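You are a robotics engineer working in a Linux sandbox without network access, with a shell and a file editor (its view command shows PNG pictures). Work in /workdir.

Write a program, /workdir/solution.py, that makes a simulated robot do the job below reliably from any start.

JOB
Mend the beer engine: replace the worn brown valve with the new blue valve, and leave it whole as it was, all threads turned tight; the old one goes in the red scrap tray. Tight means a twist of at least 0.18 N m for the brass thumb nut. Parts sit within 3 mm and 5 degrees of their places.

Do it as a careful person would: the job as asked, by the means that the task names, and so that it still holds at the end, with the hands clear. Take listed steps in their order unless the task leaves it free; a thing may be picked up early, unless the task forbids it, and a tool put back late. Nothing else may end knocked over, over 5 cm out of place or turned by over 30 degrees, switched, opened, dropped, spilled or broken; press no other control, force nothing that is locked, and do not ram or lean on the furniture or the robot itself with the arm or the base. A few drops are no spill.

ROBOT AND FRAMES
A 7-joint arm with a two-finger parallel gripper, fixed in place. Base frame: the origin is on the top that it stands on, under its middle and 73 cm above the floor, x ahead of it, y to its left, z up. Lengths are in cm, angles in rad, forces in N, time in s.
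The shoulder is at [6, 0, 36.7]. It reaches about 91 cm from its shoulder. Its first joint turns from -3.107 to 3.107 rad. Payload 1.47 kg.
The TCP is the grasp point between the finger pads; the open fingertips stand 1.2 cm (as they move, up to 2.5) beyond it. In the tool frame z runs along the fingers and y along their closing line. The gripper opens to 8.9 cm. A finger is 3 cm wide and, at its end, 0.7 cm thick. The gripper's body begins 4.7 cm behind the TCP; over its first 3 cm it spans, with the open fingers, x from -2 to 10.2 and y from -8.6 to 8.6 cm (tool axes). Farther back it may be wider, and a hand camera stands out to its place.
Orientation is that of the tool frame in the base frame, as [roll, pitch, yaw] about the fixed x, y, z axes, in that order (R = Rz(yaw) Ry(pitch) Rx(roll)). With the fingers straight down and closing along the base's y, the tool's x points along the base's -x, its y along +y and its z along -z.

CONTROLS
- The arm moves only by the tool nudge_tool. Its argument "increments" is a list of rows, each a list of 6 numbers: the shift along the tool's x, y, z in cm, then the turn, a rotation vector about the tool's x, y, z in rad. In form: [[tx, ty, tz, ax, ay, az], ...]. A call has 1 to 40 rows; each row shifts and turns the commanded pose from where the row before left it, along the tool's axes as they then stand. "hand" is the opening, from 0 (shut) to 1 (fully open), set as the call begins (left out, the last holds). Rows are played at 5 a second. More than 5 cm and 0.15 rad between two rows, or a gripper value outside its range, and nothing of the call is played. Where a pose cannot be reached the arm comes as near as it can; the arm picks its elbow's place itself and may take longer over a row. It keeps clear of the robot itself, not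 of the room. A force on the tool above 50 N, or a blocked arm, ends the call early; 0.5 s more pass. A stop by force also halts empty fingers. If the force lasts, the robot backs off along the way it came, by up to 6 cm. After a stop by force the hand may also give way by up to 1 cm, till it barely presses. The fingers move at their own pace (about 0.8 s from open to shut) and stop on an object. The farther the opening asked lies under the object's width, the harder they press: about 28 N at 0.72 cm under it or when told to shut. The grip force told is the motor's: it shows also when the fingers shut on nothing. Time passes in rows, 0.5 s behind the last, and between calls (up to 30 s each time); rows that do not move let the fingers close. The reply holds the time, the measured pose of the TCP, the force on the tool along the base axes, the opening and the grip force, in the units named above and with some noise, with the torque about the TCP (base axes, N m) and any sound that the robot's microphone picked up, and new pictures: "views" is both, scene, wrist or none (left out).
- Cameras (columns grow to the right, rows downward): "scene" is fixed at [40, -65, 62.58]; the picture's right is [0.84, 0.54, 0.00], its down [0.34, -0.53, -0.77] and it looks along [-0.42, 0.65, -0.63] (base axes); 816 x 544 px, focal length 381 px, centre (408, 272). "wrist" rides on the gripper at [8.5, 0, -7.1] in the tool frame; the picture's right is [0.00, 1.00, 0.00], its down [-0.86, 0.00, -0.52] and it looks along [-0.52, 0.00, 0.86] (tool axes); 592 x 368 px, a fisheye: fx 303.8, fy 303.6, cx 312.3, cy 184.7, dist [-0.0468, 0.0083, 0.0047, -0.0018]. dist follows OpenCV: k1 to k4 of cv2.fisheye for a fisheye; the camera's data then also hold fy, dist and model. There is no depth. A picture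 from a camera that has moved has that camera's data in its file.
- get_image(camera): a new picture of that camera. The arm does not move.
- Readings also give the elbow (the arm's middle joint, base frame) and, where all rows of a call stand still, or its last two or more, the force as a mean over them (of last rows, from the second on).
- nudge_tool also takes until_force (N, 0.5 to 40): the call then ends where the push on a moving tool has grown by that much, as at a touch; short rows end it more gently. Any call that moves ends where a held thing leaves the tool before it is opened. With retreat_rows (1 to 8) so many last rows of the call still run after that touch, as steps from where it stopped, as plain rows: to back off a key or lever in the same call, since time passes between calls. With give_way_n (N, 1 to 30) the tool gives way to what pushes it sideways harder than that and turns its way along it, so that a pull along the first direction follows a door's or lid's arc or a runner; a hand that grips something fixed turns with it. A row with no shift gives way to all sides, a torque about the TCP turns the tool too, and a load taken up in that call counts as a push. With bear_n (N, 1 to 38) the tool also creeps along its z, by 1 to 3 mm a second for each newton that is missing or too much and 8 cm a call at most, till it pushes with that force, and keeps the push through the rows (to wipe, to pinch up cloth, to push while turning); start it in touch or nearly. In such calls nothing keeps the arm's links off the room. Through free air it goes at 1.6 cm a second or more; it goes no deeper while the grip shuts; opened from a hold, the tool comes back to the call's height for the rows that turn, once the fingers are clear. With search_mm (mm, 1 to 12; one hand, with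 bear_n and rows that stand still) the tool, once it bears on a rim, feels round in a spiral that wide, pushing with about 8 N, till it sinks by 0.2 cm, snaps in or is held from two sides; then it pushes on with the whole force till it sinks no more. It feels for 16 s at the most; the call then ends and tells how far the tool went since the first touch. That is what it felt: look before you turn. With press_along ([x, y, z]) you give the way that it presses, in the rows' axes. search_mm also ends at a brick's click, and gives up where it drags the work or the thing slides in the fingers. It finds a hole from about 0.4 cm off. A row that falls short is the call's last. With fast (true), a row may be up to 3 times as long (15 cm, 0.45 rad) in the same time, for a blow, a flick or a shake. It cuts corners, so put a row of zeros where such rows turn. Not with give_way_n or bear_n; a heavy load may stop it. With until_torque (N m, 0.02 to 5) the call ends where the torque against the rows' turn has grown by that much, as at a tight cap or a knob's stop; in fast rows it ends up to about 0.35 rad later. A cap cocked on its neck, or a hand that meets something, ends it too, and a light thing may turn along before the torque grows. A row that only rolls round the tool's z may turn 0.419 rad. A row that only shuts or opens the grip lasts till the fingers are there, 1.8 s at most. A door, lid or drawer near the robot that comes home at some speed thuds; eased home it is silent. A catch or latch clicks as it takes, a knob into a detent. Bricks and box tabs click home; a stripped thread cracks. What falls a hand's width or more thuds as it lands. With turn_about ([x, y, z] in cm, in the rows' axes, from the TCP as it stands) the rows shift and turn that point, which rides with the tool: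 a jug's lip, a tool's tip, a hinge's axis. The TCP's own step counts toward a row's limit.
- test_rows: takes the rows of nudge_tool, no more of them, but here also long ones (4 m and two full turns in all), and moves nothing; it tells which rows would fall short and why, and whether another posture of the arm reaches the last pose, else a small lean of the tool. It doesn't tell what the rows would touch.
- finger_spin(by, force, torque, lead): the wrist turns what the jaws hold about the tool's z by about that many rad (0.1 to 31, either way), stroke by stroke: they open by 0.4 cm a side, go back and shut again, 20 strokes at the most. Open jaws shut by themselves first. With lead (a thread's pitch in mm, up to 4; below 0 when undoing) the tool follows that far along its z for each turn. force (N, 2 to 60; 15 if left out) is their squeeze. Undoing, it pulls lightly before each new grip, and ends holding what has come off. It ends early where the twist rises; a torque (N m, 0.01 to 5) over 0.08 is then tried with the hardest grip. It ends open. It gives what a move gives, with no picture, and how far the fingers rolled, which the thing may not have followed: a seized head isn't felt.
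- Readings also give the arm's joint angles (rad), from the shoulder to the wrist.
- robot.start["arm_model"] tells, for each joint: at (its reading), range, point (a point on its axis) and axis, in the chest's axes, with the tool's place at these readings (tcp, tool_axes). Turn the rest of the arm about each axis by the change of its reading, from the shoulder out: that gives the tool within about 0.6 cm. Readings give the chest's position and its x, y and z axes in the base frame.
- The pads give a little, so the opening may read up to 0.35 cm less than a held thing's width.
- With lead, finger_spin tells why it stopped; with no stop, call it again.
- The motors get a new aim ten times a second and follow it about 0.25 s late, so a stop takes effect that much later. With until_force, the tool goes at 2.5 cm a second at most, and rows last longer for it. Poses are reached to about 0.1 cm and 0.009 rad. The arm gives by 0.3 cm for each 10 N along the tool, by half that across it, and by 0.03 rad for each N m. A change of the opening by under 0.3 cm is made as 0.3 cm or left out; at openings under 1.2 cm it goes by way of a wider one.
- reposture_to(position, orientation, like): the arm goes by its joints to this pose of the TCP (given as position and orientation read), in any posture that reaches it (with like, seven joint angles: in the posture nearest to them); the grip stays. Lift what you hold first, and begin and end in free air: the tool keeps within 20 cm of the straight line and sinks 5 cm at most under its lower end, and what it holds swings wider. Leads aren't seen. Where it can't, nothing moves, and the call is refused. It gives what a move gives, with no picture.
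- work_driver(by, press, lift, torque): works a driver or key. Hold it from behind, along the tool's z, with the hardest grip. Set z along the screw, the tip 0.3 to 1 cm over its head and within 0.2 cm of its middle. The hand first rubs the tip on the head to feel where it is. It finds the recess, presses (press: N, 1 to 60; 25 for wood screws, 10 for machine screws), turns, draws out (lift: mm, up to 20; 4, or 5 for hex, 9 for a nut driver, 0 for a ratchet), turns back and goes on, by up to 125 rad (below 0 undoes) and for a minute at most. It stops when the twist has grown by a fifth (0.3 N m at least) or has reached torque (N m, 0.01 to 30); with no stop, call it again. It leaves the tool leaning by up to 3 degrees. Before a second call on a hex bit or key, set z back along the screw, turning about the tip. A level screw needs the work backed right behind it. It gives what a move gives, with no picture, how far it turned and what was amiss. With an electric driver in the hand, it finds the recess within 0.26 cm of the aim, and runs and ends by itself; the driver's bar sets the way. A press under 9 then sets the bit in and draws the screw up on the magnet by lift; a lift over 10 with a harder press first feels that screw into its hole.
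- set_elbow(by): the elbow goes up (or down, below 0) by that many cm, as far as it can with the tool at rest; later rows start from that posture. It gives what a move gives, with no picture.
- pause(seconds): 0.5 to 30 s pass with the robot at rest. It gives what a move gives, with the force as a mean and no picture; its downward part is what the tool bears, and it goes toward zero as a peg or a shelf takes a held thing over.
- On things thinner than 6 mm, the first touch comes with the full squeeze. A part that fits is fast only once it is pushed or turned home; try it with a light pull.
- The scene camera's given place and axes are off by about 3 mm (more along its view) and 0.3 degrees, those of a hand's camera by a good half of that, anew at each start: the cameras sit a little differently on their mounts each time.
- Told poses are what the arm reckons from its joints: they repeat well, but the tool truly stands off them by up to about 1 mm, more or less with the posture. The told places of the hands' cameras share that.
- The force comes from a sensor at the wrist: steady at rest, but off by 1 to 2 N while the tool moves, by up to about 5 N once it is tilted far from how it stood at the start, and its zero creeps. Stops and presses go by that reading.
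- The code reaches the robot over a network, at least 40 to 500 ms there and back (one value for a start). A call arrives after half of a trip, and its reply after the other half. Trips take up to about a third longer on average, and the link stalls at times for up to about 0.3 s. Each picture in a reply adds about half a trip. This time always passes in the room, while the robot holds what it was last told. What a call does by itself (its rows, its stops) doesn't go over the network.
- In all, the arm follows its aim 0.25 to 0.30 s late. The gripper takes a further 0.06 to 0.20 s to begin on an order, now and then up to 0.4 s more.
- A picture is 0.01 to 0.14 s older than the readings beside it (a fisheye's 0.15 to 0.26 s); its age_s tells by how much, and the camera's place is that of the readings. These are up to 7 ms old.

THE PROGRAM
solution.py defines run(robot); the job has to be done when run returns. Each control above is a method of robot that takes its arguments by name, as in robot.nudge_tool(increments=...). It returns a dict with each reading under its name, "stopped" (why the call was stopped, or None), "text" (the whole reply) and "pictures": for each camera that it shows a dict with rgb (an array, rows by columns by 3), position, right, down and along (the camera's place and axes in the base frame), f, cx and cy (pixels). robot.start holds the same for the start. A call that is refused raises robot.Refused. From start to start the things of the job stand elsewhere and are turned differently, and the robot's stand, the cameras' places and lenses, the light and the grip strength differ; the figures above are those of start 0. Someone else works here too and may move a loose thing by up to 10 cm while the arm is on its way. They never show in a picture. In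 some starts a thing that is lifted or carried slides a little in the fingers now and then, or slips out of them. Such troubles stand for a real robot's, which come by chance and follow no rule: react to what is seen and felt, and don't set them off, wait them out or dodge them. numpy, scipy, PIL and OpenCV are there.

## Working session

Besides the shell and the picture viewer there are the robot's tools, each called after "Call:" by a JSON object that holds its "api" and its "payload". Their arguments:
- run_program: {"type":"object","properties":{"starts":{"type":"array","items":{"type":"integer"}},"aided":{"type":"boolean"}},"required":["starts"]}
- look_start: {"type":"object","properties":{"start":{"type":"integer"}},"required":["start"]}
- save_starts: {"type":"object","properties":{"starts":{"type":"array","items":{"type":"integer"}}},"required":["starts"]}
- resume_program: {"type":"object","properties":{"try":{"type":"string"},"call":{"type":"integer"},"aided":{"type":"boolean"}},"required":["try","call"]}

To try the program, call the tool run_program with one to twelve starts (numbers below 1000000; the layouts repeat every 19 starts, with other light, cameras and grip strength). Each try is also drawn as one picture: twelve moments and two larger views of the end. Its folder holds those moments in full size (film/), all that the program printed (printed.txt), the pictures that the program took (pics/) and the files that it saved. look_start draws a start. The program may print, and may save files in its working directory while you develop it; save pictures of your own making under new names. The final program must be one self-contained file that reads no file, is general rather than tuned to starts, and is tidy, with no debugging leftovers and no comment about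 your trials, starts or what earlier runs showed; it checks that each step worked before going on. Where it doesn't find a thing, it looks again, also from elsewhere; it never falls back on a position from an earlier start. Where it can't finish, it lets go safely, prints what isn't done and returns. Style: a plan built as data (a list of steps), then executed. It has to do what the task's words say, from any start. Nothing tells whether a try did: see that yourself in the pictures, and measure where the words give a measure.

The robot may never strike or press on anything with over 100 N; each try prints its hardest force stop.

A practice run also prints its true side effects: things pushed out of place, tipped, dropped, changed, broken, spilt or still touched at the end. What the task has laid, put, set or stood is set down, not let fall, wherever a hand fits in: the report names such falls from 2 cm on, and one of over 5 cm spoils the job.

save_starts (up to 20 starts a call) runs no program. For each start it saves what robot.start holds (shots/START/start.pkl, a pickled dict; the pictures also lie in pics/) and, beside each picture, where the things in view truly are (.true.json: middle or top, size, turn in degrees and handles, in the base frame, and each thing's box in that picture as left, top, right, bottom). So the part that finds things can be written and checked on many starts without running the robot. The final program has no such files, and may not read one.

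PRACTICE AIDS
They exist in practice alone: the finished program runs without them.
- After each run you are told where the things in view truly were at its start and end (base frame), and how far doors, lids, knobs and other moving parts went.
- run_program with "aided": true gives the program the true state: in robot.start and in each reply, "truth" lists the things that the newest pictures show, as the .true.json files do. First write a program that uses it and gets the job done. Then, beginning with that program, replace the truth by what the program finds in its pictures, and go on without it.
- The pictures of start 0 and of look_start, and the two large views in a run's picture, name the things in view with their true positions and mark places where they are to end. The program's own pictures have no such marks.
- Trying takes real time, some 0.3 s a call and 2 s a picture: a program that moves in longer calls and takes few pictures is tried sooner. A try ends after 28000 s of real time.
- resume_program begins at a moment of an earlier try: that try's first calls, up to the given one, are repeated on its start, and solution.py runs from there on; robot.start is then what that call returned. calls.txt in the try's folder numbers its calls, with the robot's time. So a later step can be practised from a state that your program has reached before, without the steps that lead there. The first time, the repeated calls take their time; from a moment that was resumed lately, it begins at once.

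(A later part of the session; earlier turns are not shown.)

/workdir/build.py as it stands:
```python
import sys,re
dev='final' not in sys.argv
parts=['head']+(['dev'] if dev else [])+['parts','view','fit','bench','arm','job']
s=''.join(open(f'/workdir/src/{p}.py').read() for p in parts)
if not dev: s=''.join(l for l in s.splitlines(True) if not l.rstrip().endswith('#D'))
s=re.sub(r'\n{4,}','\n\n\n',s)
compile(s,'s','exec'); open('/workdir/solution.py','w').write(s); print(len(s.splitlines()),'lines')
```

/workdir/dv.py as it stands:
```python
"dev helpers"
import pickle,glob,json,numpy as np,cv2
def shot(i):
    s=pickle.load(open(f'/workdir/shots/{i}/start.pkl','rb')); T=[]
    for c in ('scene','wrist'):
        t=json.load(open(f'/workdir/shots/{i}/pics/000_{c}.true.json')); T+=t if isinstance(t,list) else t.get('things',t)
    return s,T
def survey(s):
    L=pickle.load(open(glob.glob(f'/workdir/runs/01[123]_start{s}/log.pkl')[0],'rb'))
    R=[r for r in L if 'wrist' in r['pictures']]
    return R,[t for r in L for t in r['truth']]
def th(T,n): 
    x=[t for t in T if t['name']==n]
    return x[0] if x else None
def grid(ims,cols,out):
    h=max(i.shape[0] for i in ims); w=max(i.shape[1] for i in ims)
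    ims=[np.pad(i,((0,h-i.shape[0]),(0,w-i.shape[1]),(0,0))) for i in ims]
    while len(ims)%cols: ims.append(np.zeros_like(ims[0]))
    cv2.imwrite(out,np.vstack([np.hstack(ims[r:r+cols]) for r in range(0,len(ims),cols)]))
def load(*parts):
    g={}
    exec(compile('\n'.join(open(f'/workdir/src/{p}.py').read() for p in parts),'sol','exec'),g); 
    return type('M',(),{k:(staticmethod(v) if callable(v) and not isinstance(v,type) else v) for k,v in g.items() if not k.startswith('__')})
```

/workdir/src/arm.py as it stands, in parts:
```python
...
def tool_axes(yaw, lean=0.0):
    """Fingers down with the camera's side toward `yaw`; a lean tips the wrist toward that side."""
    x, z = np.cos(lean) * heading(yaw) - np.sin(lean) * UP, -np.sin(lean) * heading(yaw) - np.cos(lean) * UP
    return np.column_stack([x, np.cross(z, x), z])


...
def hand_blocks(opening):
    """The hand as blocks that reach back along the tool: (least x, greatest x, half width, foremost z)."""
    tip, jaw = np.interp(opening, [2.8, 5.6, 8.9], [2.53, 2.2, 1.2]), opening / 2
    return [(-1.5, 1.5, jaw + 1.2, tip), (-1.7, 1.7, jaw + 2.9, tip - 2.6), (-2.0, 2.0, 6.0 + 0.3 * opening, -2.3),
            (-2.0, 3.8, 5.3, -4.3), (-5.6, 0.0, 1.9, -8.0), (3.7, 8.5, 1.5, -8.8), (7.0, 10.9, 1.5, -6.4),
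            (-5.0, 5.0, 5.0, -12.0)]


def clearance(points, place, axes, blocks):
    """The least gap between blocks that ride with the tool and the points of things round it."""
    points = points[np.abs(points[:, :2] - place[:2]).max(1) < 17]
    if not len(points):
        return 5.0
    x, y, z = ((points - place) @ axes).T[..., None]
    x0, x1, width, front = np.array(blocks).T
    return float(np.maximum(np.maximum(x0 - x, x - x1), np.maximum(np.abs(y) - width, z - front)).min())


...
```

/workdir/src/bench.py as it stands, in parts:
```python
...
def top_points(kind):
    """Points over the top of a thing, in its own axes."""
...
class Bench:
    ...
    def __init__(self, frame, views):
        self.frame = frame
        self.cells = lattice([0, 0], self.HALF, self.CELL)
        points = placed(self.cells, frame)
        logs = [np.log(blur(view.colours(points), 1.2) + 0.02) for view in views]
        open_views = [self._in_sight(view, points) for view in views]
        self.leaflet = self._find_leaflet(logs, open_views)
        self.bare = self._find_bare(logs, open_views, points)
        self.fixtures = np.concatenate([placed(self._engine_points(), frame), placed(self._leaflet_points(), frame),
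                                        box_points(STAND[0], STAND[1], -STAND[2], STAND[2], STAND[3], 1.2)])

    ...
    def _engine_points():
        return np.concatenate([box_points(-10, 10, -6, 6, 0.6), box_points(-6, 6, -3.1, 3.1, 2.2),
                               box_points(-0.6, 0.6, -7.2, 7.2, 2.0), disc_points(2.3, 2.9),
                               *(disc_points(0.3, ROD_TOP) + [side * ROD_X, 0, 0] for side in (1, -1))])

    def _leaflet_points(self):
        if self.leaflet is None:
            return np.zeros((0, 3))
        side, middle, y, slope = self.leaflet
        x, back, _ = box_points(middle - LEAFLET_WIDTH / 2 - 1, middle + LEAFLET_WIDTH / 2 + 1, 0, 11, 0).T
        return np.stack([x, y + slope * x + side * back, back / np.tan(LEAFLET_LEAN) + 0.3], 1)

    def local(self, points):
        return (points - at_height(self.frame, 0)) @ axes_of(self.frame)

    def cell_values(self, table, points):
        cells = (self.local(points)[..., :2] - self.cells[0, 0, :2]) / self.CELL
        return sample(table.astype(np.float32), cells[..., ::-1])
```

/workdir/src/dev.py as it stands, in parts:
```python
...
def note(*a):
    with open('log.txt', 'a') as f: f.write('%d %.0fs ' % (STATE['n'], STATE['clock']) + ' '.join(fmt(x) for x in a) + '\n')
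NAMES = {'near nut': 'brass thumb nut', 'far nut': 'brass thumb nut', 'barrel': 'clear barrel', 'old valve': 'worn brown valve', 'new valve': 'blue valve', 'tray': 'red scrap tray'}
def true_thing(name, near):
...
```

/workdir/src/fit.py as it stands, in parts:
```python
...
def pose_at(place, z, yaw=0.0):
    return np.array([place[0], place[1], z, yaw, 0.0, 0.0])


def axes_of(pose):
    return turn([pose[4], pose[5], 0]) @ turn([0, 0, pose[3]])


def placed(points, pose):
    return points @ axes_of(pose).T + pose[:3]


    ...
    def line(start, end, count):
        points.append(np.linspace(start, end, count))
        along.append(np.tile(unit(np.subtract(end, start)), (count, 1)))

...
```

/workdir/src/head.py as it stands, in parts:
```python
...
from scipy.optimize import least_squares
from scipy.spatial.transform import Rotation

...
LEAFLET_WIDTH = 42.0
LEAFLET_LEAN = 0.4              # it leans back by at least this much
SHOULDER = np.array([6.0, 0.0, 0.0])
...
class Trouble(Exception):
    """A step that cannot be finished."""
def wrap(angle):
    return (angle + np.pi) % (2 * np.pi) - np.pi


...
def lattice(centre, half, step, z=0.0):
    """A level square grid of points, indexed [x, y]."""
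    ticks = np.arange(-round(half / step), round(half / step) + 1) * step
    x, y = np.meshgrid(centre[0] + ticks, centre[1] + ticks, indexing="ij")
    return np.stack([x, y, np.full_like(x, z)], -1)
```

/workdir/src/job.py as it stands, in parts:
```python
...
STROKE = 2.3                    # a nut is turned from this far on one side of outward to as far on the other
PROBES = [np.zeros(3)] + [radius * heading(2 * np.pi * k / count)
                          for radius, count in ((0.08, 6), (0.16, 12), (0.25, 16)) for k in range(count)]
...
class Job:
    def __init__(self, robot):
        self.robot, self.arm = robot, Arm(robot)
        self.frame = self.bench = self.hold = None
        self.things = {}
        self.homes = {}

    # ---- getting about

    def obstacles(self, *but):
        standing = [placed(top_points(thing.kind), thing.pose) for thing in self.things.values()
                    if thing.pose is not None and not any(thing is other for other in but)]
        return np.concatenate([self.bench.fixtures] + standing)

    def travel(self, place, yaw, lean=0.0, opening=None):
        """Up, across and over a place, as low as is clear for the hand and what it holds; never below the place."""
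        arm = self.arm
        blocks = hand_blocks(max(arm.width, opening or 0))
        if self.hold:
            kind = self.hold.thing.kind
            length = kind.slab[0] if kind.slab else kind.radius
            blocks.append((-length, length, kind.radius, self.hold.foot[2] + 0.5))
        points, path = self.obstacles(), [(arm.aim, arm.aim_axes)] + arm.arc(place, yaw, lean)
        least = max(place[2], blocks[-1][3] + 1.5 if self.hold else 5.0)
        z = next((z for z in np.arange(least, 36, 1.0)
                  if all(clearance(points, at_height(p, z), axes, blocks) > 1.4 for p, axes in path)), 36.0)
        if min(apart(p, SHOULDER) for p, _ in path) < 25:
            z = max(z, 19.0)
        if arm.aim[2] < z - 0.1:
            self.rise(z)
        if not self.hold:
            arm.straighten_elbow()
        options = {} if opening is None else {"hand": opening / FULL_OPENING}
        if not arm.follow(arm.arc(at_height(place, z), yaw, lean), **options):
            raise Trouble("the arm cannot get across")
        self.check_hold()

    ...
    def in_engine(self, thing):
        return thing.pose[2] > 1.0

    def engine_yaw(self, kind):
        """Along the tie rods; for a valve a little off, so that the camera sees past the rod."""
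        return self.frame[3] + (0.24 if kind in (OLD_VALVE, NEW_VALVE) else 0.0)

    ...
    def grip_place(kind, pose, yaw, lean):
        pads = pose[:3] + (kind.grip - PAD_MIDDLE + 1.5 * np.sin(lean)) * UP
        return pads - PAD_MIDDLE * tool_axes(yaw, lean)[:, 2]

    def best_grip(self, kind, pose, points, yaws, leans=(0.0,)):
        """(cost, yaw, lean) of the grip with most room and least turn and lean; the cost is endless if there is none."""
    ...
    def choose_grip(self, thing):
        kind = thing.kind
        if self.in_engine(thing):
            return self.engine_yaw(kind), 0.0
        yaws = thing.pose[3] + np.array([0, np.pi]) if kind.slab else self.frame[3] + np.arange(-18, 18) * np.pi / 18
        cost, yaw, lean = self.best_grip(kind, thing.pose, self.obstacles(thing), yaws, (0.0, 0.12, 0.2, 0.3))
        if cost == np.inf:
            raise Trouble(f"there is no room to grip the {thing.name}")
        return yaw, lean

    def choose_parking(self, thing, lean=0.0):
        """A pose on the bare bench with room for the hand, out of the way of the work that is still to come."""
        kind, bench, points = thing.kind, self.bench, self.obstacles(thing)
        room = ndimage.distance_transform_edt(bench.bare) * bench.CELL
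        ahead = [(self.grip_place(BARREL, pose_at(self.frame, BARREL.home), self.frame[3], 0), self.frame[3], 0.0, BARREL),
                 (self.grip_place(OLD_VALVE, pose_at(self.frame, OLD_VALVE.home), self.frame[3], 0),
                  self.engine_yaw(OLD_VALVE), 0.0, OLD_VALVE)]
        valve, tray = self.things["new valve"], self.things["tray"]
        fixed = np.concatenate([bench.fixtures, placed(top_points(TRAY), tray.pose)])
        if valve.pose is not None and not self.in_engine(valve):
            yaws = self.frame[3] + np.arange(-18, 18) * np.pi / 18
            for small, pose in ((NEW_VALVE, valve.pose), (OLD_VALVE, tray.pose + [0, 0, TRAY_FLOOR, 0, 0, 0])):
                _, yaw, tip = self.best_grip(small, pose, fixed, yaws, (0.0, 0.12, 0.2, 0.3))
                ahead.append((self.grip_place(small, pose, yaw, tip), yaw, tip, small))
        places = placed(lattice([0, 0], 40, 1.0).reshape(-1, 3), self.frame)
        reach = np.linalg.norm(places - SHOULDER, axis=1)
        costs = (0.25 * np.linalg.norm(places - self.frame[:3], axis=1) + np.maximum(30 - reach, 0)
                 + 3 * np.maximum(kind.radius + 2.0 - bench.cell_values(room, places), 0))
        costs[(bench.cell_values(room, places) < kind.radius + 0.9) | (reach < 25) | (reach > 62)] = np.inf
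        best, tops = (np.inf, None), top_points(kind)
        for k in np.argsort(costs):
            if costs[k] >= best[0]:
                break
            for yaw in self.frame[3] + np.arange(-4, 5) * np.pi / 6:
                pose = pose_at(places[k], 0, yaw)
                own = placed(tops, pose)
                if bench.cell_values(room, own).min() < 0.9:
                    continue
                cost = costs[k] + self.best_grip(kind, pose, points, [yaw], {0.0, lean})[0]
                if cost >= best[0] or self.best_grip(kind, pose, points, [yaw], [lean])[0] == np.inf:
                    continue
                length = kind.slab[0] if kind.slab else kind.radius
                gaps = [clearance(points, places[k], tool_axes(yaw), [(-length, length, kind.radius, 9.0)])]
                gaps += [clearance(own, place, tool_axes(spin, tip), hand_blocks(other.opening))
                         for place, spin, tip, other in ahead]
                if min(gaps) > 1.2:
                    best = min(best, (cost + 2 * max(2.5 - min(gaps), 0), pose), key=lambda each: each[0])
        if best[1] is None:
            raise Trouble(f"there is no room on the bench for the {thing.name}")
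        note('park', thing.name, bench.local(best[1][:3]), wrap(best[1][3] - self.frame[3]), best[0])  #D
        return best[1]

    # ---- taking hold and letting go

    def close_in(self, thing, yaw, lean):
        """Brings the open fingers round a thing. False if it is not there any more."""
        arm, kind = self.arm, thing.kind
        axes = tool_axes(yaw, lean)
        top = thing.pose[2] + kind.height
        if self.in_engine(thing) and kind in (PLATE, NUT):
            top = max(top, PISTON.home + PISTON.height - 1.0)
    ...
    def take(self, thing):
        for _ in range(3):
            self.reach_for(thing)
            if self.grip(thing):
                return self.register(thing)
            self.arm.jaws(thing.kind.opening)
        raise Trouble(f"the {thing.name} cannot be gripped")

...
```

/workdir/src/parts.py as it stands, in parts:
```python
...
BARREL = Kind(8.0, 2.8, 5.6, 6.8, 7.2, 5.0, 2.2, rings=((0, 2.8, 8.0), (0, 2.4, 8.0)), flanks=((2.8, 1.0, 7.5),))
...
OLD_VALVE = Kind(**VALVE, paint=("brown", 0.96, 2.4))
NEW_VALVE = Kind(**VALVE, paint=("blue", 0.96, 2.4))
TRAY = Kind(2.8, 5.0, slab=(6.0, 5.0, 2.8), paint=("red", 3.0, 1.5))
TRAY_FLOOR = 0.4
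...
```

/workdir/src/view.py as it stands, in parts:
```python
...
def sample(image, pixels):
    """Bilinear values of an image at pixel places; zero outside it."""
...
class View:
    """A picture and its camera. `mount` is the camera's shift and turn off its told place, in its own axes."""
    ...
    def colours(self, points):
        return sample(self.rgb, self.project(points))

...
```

View /workdir/tmp/a.png

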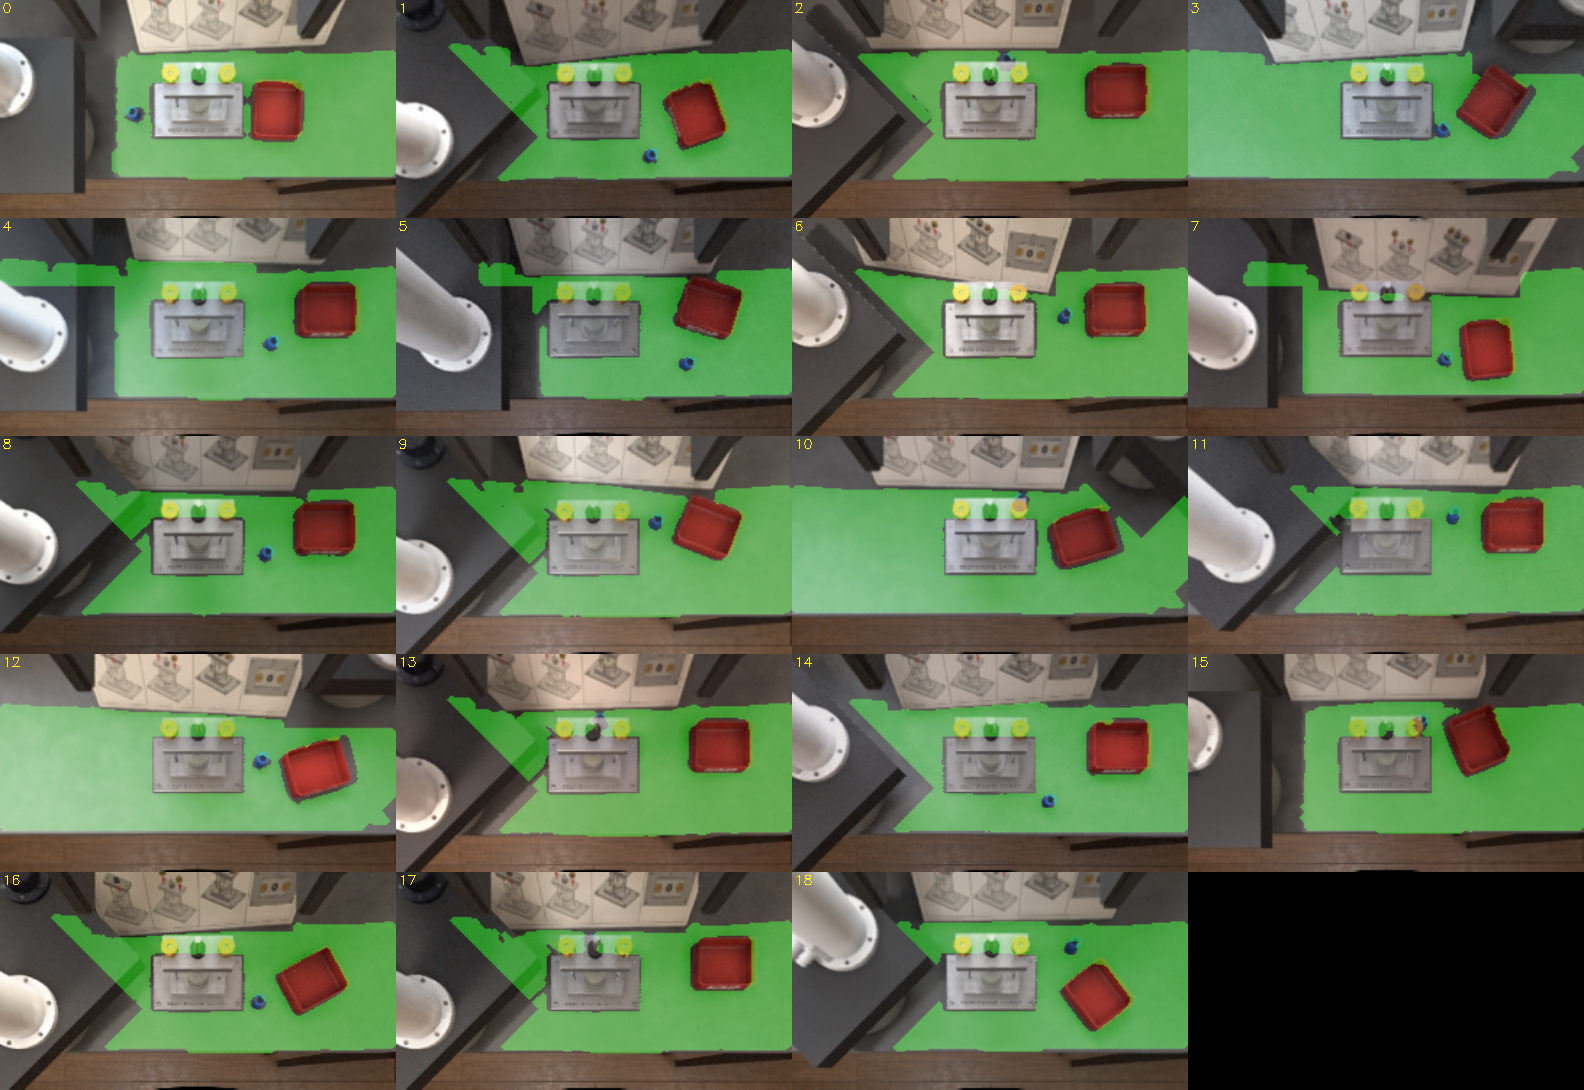

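```bash
cd /workdir && python3 - <<'E'
s=open('src/job.py').read()
a=s.index('    def choose_parking'); b=s.index('    # ---- taking hold and letting go')
new='''    def choose_parking(self, thing, lean=0.0):
        """A pose on the bench for a part that leaves room for the bigger parts and for the grips still to come."""
        things, frame = self.things, self.frame
        valve, tray = things["new valve"], things["tray"]
        grips = [(kind, pose_at(frame, kind.home), self.engine_yaw(kind), 0.0) for kind in (BARREL, OLD_VALVE)]
        fixed = np.concatenate([self.bench.fixtures, placed(top_points(TRAY), tray.pose)])
        if valve.pose is not None and not self.in_engine(valve):
            for pose in (valve.pose, pose_at(tray.pose, TRAY_FLOOR)):
                grips.append((NEW_VALVE, pose, *self.best_grip(NEW_VALVE, pose, fixed, frame[3] + YAWS, LEANS)[1:]))
        waiting = [] if thing is valve or self.rebuilding else [
            part for part in (things["top plate"], things["barrel"], things["piston"])
            if part.pose is not None and self.in_engine(part)]
        gone = [things["near nut"], things["far nut"], things["top plate"]]
        gone = [part for part in gone if part.pose is not None and self.in_engine(part)]
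        reserved = []
        for part in waiting:
            pose = self.free_pose(part.kind, np.concatenate([self.obstacles(*gone)] + reserved), grips, 0.0)
            if pose is not None:
                reserved.append(placed(top_points(part.kind), pose))
                grips.append((part.kind, pose, pose[3], 0.0))
        for extra, ahead in ((reserved, grips), ([], grips[:len(grips) - len(reserved)])):
            pose = self.free_pose(thing.kind, np.concatenate([self.obstacles()] + extra), ahead, lean)
            if pose is not None:
                note('park', thing.name, self.bench.local(pose[:3]), wrap(pose[3] - frame[3]), len(extra))  #D
                return pose
        raise Trouble(f"there is no room on the bench for the {thing.name}")

    def free_pose(self, kind, points, grips, lean):
        """The handiest pose on bare bench that keeps a part and the hand off `points`, and the part out of `grips`."""
        bench, tops = self.bench, top_points(kind)
        hands = [(self.grip_place(other, pose, yaw, tip), tool_axes(yaw, tip), hand_blocks(other.opening))
                 for other, pose, yaw, tip in grips]
        places = placed(lattice([0, 0], 42, 0.7).reshape(-1, 3), self.frame)
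        reach = np.linalg.norm(places - SHOULDER, axis=1)
        room = np.minimum(bench.room_at(places), KDTree(points[:, :2]).query(places[:, :2])[0] - 0.4) - kind.radius
        costs = (0.2 * np.linalg.norm(places - self.frame[:3], axis=1) + np.maximum(30 - reach, 0)
                 + np.maximum(reach - 56, 0) + 1.5 * np.maximum(3.0 - room, 0))
        costs[(room < 0.8) | (reach < 25) | (reach > 66)] = np.inf
        least, best = np.inf, None
        for k in np.argsort(costs):
            if costs[k] + 1.0 >= least:
                break
            nearby = points[np.abs(points[:, :2] - places[k, :2]).max(1) < 17]
            for yaw in self.frame[3] + np.array([0, 1, -1, 2, -2, 3, -3, 4, -4]) * np.pi / 6:
                pose = pose_at(places[k], 0, yaw)
                own = placed(tops, pose)
                if costs[k] + 2 * abs(yaw - self.frame[3]) >= least or bench.room_at(own).min() < 0.8:
                    continue
                cost = costs[k] + self.best_grip(kind, pose, nearby, [yaw])[0]
                if cost >= least or (lean and self.best_grip(kind, pose, nearby, [yaw], [lean])[0] == np.inf):
                    continue
                gap = min(clearance(nearby, places[k], tool_axes(yaw), [footprint(kind, 9.0)]),
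                          *(clearance(own, *hand) for hand in hands))
                cost += 2 * max(2.5 - gap, 0)
                if gap > 1.0 and cost < least:
                    least, best = cost, pose
        return best

'''
s=s[:a]+new+s[b:]
s=s.replace('''            kind = self.hold.thing.kind
            length = kind.slab[0] if kind.slab else kind.radius
            blocks.append((-length, length, kind.radius, self.hold.foot[2] + 0.5))
''','''            blocks.append(footprint(self.hold.thing.kind, self.hold.foot[2] + 0.5))
''')
s=s.replace('''        self.homes = {}

''','''        self.homes = {}
        self.rebuilding = False

''')
s=s.replace('self.frame[3] + np.arange(-18, 18) * np.pi / 18','self.frame[3] + YAWS').replace('(0.0, 0.12, 0.2, 0.3)','LEANS')
s=s.replace('PROBES = [','YAWS = np.arange(-18, 18) * np.pi / 18\nLEANS = (0.0, 0.12, 0.2, 0.3)\nPROBES = [')
s=s.replace('''        for _ in range(3):
            self.take(thing)
            if abs''','''        self.rebuilding = True
        for _ in range(3):
            self.take(thing)
            if abs''')
open('src/job.py','w').write(s)
s=open('src/arm.py').read()
s=s.replace('def clearance(','''def footprint(kind, front):
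    """The block that a held part fills, as far as `front` along the tool."""
    length = kind.slab[0] if kind.slab else kind.radius
    return -length, length, kind.radius, front


def clearance(''')
open('src/arm.py','w').write(s)
s=open('src/bench.py').read()
s=s.replace('''    def cell_values(self, table, points):
        cells = (self.local(points)[..., :2] - self.cells[0, 0, :2]) / self.CELL
        return sample(table.astype(np.float32), cells[..., ::-1])''','''    def room_at(self, points):
        """How far the bare bench goes on round these places."""
        cells = (self.local(points)[..., :2] - self.cells[0, 0, :2]) / self.CELL
        return ndimage.map_coordinates(self.room, np.moveaxis(cells, -1, 0), order=1)''')
s=s.replace('''        self.fixtures =''','''        self.room = ndimage.distance_transform_edt(np.pad(self.bare, 1))[1:-1, 1:-1] * self.CELL
        self.fixtures =''')
open('src/bench.py','w').write(s)
s=open('src/head.py').read()
s=s.replace('from scipy.spatial.transform','from scipy.spatial import KDTree\nfrom scipy.spatial.transform')
open('src/head.py','w').write(s)
E
python3 build.py; rm tmp/a.png; python3 t6.py
```

```text
1314 lines
0 1.7s valve yaw -0.35 lean 0.12 gap 1.9 [8.4 9.8 0. ] | 1 2.0s valve yaw -0.35 lean 0.00 gap 2.3  | 2 1.3s valve yaw -1.92 lean 0.00 gap 1.4  | 3 0.8s valve yaw 0.00 lean 0.00 gap 0.8  | 4 1.7s valve yaw 0.00 lean 0.00 gap 2.2  | 5 1.4s valve yaw 0.00 lean 0.00 gap 2.3  | 6 1.3s valve yaw -0.17 lean 0.00 gap 1.9  | 7 1.2s valve yaw 0.00 lean 0.00 gap 1.5  | 8 2.3s valve yaw 0.00 lean 0.00 gap 1.9  | 9 1.8s valve yaw 0.00 lean 0.00 gap 1.8  | 10 0.8s valve yaw -1.57 lean 0.00 gap 1.7  | 11 1.6s valve yaw -0.17 lean 0.00 gap 1.8  | 12 1.1s valve yaw -0.35 lean 0.00 gap 1.3  | 13 1.4s valve yaw -1.92 lean 0.00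 gap 0.7  | 14 1.8s valve yaw -0.17 lean 0.00 gap 1.7  | 15 1.7s valve yaw -1.57 lean 0.00 gap 0.9  | 16 2.1s valve yaw 0.00 lean 0.00 gap 1.4  | Traceback (most recent call last):
  File "/workdir/t6.py", line 20, in <module>
    v=J.things['new valve']; y,l=J.choose_grip(v); grips.append((v,y,l)); o=''
                                 ~~~~~~~~~~~~~^^^
  File "sol", line 899, in choose_grip
Trouble: there is no room to grip the new valve
```

View /workdir/tmp/a.png

```text
The path /workdir/tmp/a.png does not exist. Please provide a valid path.
```

```bash
cd /workdir && cat > t7.py <<'E'
from dv import *
from geo import loadpic,rect
M=load('head','parts','view','fit')
ims=[]
R,T=survey(17); t=th(T,'top plate'); fr=M.pose_at(t['centre'],0,np.radians(t['yaw'])); A=M.axes_of(fr)
print((np.array(th(T,'blue valve')['centre'])-fr[:3])@A, th(T,'leaflet'))
for k in (2,4,5,6):
    v=M.View(R[k]['pictures']['wrist'],np.r_[-0.03,0.16,0.05,np.radians([-0.17,0.32,0.05])])
    g=np.stack(np.meshgrid(np.arange(-5,5,.025),np.arange(12,2,-.025)),-1); P=M.placed(np.concatenate([g,np.full(g.shape[:2]+(1,),1.3)],-1),fr)
    im=(v.colours(P)[...,::-1]**0.7*255).astype(np.uint8).copy()
    for y in range(2,12): cv2.line(im,(0,(12-y)*40),(400,(12-y)*40),(0,255,0) if y%5 else (0,0,255),1)
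    cv2.line(im,(200,0),(200,400),(0,0,255),1); cv2.putText(im,str(((v.eye-fr[:3])@A).round(1)),(2,12),0,0.45,(0,255,255)); ims.append(im)
grid(ims,4,'tmp/a.png')
E
python3 t7.py
```

```text
[-0.56568542  8.48528137  1.2       ] {'name': 'leaflet', 'centre': [4.5, 43.7, 13.3], 'size': [42.0, 19.3, 26.5], 'yaw': 46.0, 'tilt': 0, 'foot_top_z': [0.0, 26.5]}
```

View /workdir/tmp/a.png

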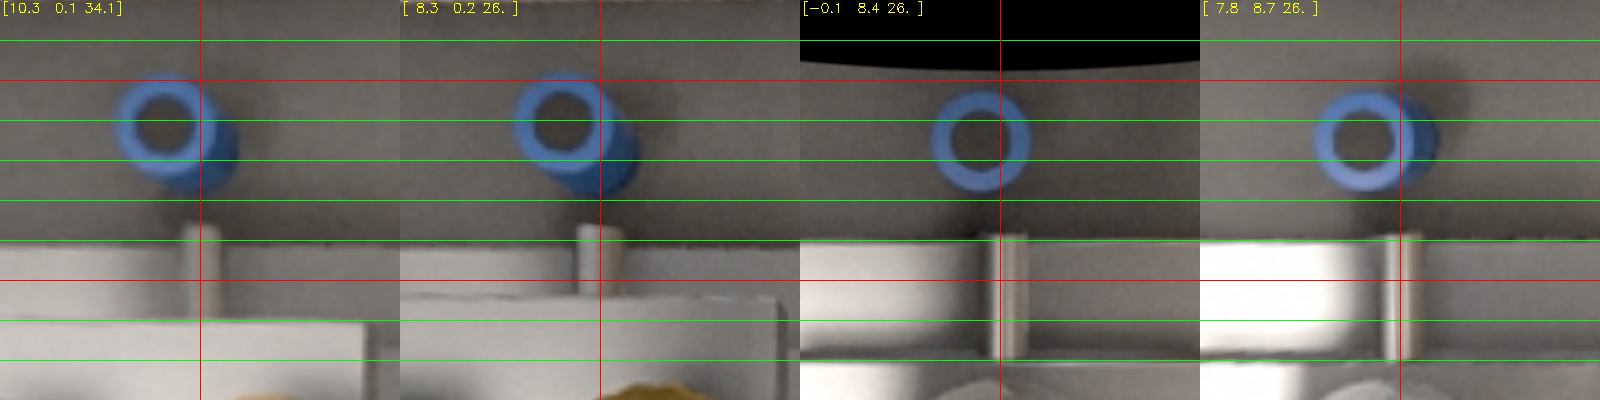

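```bash
cd /workdir && sed -i 's/box_points(-0.6, 0.6, -7.2, 7.2, 2.0)/box_points(-0.5, 0.5, -6.3, 6.3, 1.9)/' src/bench.py && sed -i 's/LEAFLET_LEAN = 0.4 /LEAFLET_LEAN = 0.44/' src/head.py && sed -i 's/middle + LEAFLET_WIDTH \/ 2 + 1, 0, 11, 0/middle + LEAFLET_WIDTH \/ 2 + 1, 0, 13, 0/' src/bench.py && python3 build.py; python3 t6.py
```

```text
1314 lines
0 1.7s valve yaw -0.35 lean 0.12 gap 1.9 [ -9.1 -11.2   0. ] | 1 1.6s valve yaw 0.35 lean 0.00 gap 1.9  | 2 1.3s valve yaw -1.92 lean 0.00 gap 1.4  | 3 0.8s valve yaw 0.00 lean 0.00 gap 0.8  | 4 1.6s valve yaw 0.00 lean 0.00 gap 2.2  | 5 1.3s valve yaw 0.00 lean 0.00 gap 1.9  | 6 1.4s valve yaw -0.17 lean 0.00 gap 2.0  | 7 1.3s valve yaw 0.00 lean 0.00 gap 1.5  | 8 1.7s valve yaw 0.00 lean 0.00 gap 2.2  | 9 1.9s valve yaw 0.00 lean 0.00 gap 2.1  | 10 0.9s valve yaw -1.57 lean 0.00 gap 1.8  | 11 1.7s valve yaw 0.00 lean 0.00 gap 1.6  | 12 1.2s valve yaw -0.35 lean 0.00 gap 1.3  | 13 1.3s valve yaw -1.57 lean 0.00 gap 1.2  | 14 1.7s valve yaw -0.17 lean 0.00 gap 1.7  | 15 1.7s valve yaw -1.57 lean 0.00 gap 0.9  | 16 1.7s valve yaw 0.00 lean 0.00 gap 2.1  | 17 1.2s valve yaw -1.57 lean 0.00 gap 0.7  | 18 1.2s valve yaw -0.52 lean 0.00 gap 1.6  | 
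```

View /workdir/tmp/a.png

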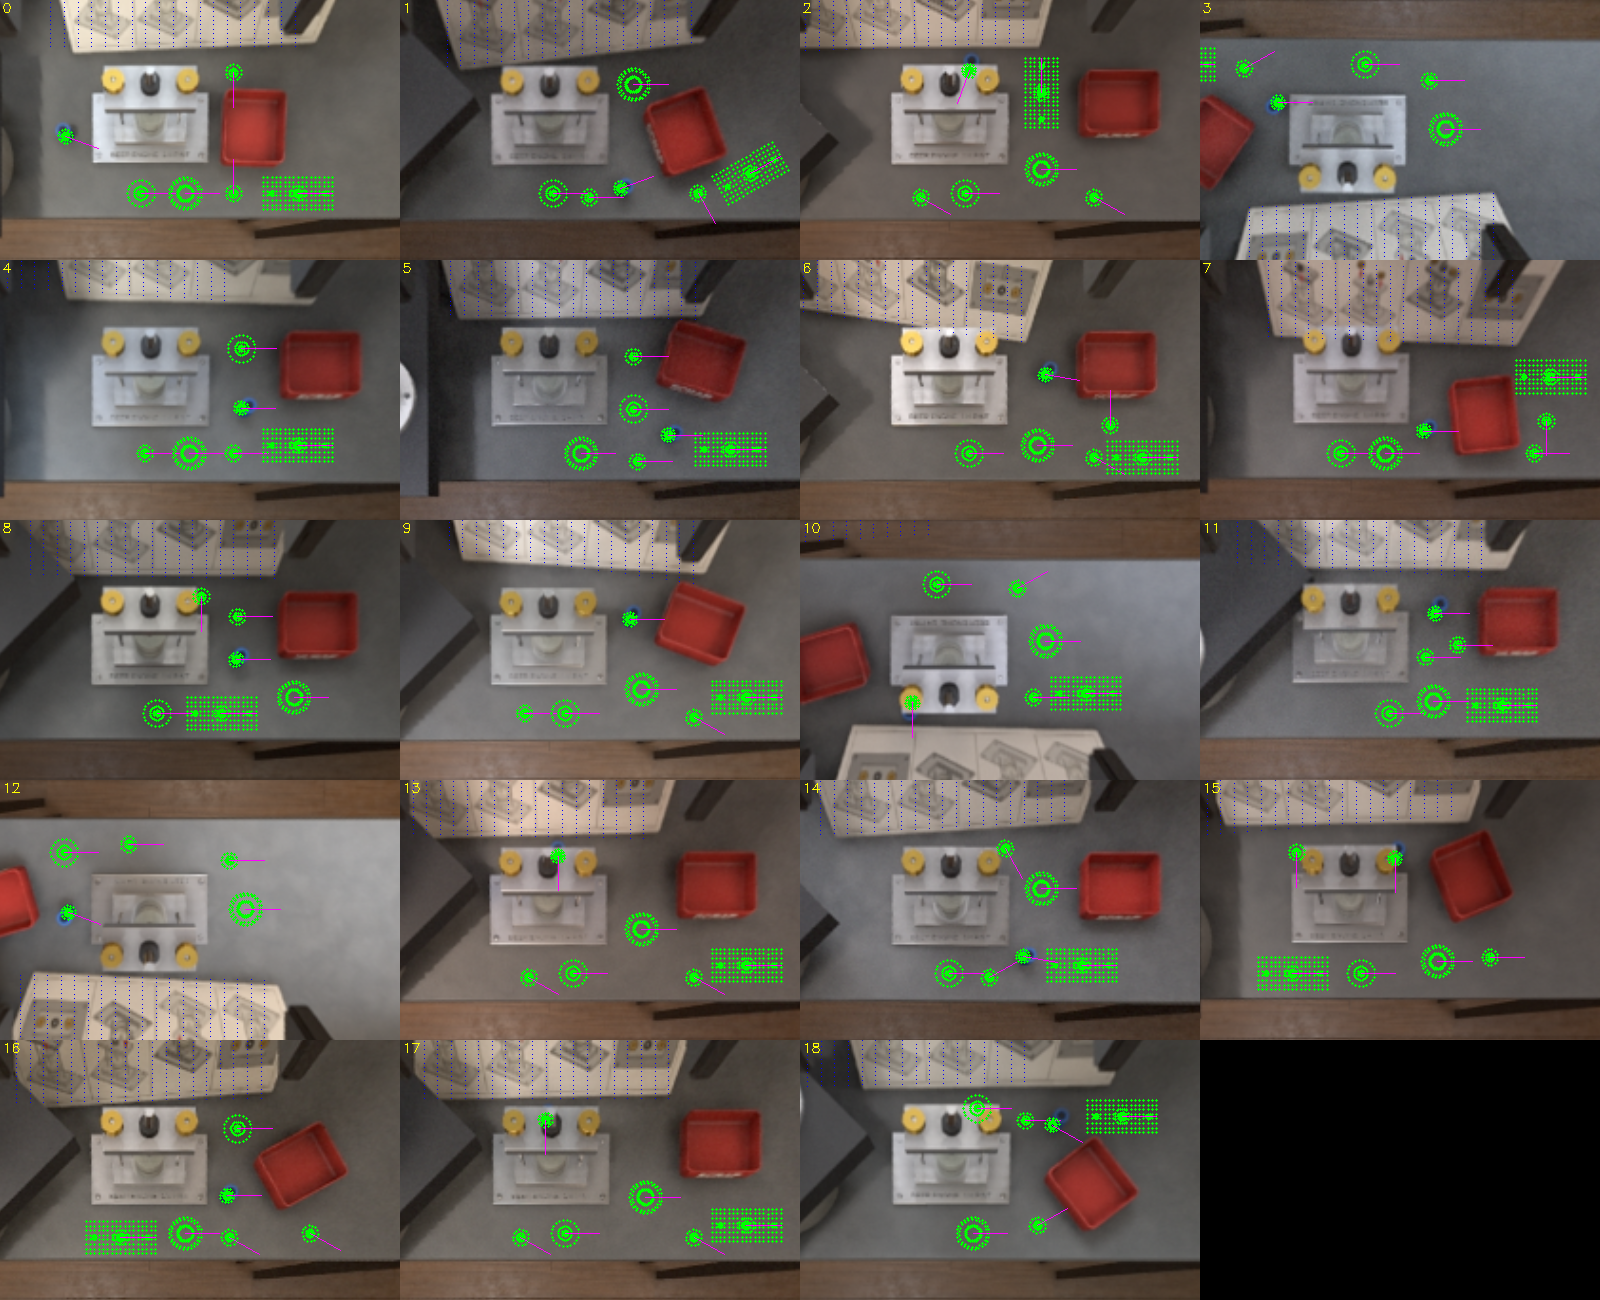

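Call:
{"api": "run_program", "payload": {"starts": [4,0,12], "aided": true}}

```text
start 4: the program crashed; ended at 12 s after 8 calls; force stops 0; side effects: none; picture: runs/018_start4/film.png
truly, at the start (base frame, cm): blue valve middle [51.0, 2.4, 1.2], turned -24.0 degrees; clear barrel middle [35.0, 5.7, 6.2], turned 0.0 degrees; piston middle [35.0, 5.7, 8.7], turned 0.0 degrees; top plate middle [35.0, 5.7, 11.4], turned 0.0 degrees; brass thumb nut middle [30.4, 5.7, 12.1], turned 0.0 degrees; brass thumb nut middle [39.6, 5.7, 12.1], turned 0.0 degrees; scrap tray top [63.0, 9.2, 0.4], turned 0.0 degrees
truly, at the end (base frame, cm): blue valve middle [51.0, 2.4, 1.2], turned -24.0 degrees; clear barrel middle [35.0, 5.7, 6.2], turned 0.0 degrees; piston middle [35.0, 5.7, 8.7], turned 0.0 degrees; top plate middle [35.0, 5.7, 11.4], turned 0.0 degrees; brass thumb nut middle [30.4, 5.7, 12.1], turned 0.0 degrees; brass thumb nut middle [39.6, 5.7, 12.1], turned 0.0 degrees; scrap tray top [63.0, 9.2, 0.4], turned 0.0 degrees; leaflet middle [41.8, 30.6, 13.3], turned -1.0 degrees; red scrap tray middle [63.0, 9.2, 1.4], turned 0.0 degrees
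Traceback (most recent call last):
  File "solution.py", line 1309, in run
    getattr(job, action)(*names)
    ~~~~~~~~~~~~~~~~~~~~^^^^^^^^
  File "solution.py", line 808, in measure_engine
    centre, straight = at_height(self.frame, 0), outward(self.frame)
                                                 ~~~~~~~^^^^^^^^^^^^
  File "solution.py", line 547, in outward
    return bearing(place - SHOULDER)
                   ~~~~~~^~~~~~~~~~
ValueError: operands could not be broadcast together with shapes (6,) (3,)

start 0: the program crashed; ended at 10 s after 7 calls; force stops 0; side effects: none; picture: runs/018_start0/film.png
truly, at the start (base frame, cm): blue valve middle [4.4, -20.5, 1.2], turned -26.0 degrees; clear barrel middle [5.7, -35.0, 6.2], turned -90.0 degrees; piston middle [5.7, -35.0, 8.7], turned -90.0 degrees; top plate middle [5.7, -35.0, 11.4], turned -90.0 degrees; brass thumb nut middle [5.7, -30.4, 12.1], turned -90.0 degrees; brass thumb nut middle [5.7, -39.6, 12.1], turned -90.0 degrees; scrap tray top [4.9, -52.2, 0.4], turned -2.0 degrees; red scrap tray middle [4.9, -52.2, 1.4], turned -2.0 degrees
truly, at the end (base frame, cm): blue valve middle [4.4, -20.5, 1.2], turned -26.0 degrees; clear barrel middle [5.7, -35.0, 6.2], turned -90.0 degrees; piston middle [5.7, -35.0, 8.7], turned -90.0 degrees; top plate middle [5.7, -35.0, 11.4], turned -90.0 degrees; brass thumb nut middle [5.7, -30.4, 12.1], turned -90.0 degrees; brass thumb nut middle [5.7, -39.6, 12.1], turned -90.0 degrees; scrap tray top [4.9, -52.2, 0.4], turned -2.0 degrees; leaflet middle [29.4, -42.2, 13.3], turned -88.0 degrees; red scrap tray middle [4.9, -52.2, 1.4], turned -2.0 degrees
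Traceback (most recent call last):
  File "solution.py", line 1309, in run
    getattr(job, action)(*names)
    ~~~~~~~~~~~~~~~~~~~~^^^^^^^^
  File "solution.py", line 808, in measure_engine
    centre, straight = at_height(self.frame, 0), outward(self.frame)
                                                 ~~~~~~~^^^^^^^^^^^^
  File "solution.py", line 547, in outward
    return bearing(place - SHOULDER)
                   ~~~~~~^~~~~~~~~~
ValueError: operands could not be broadcast together with shapes (6,) (3,)

start 12: the program crashed; ended at 17 s after 7 calls; force stops 0; side effects: none; picture: runs/018_start12/film.png
truly, at the start (base frame, cm): blue valve middle [23.7, -21.0, 1.2], turned -73.0 degrees; clear barrel middle [24.3, -35.0, 6.2], turned 90.0 degrees; piston middle [24.3, -35.0, 8.7], turned 90.0 degrees; top plate middle [24.3, -35.0, 11.4], turned 90.0 degrees; brass thumb nut middle [24.3, -39.6, 12.1], turned 90.0 degrees; brass thumb nut middle [24.3, -30.4, 12.1], turned 90.0 degrees; scrap tray top [25.6, -9.2, 0.4], turned 106.0 degrees; red scrap tray middle [25.6, -9.2, 1.4], turned 106.0 degrees
truly, at the end (base frame, cm): blue valve middle [23.7, -21.0, 1.2], turned -73.0 degrees; clear barrel middle [24.3, -35.0, 6.2], turned 90.0 degrees; piston middle [24.3, -35.0, 8.7], turned 90.0 degrees; top plate middle [24.3, -35.0, 11.4], turned 90.0 degrees; brass thumb nut middle [24.3, -39.6, 12.1], turned 90.0 degrees; brass thumb nut middle [24.3, -30.4, 12.1], turned 90.0 degrees; scrap tray top [25.6, -9.2, 0.4], turned 106.0 degrees; leaflet middle [2.6, -35.6, 13.3], turned 87.0 degrees; red scrap tray middle [25.6, -9.2, 1.4], turned 106.0 degrees
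Traceback (most recent call last):
  File "solution.py", line 1309, in run
    getattr(job, action)(*names)
    ~~~~~~~~~~~~~~~~~~~~^^^^^^^^
  File "solution.py", line 808, in measure_engine
    centre, straight = at_height(self.frame, 0), outward(self.frame)
                                                 ~~~~~~~^^^^^^^^^^^^
  File "solution.py", line 547, in outward
    return bearing(place - SHOULDER)
                   ~~~~~~^~~~~~~~~~
ValueError: operands could not be broadcast together with shapes (6,) (3,)
```

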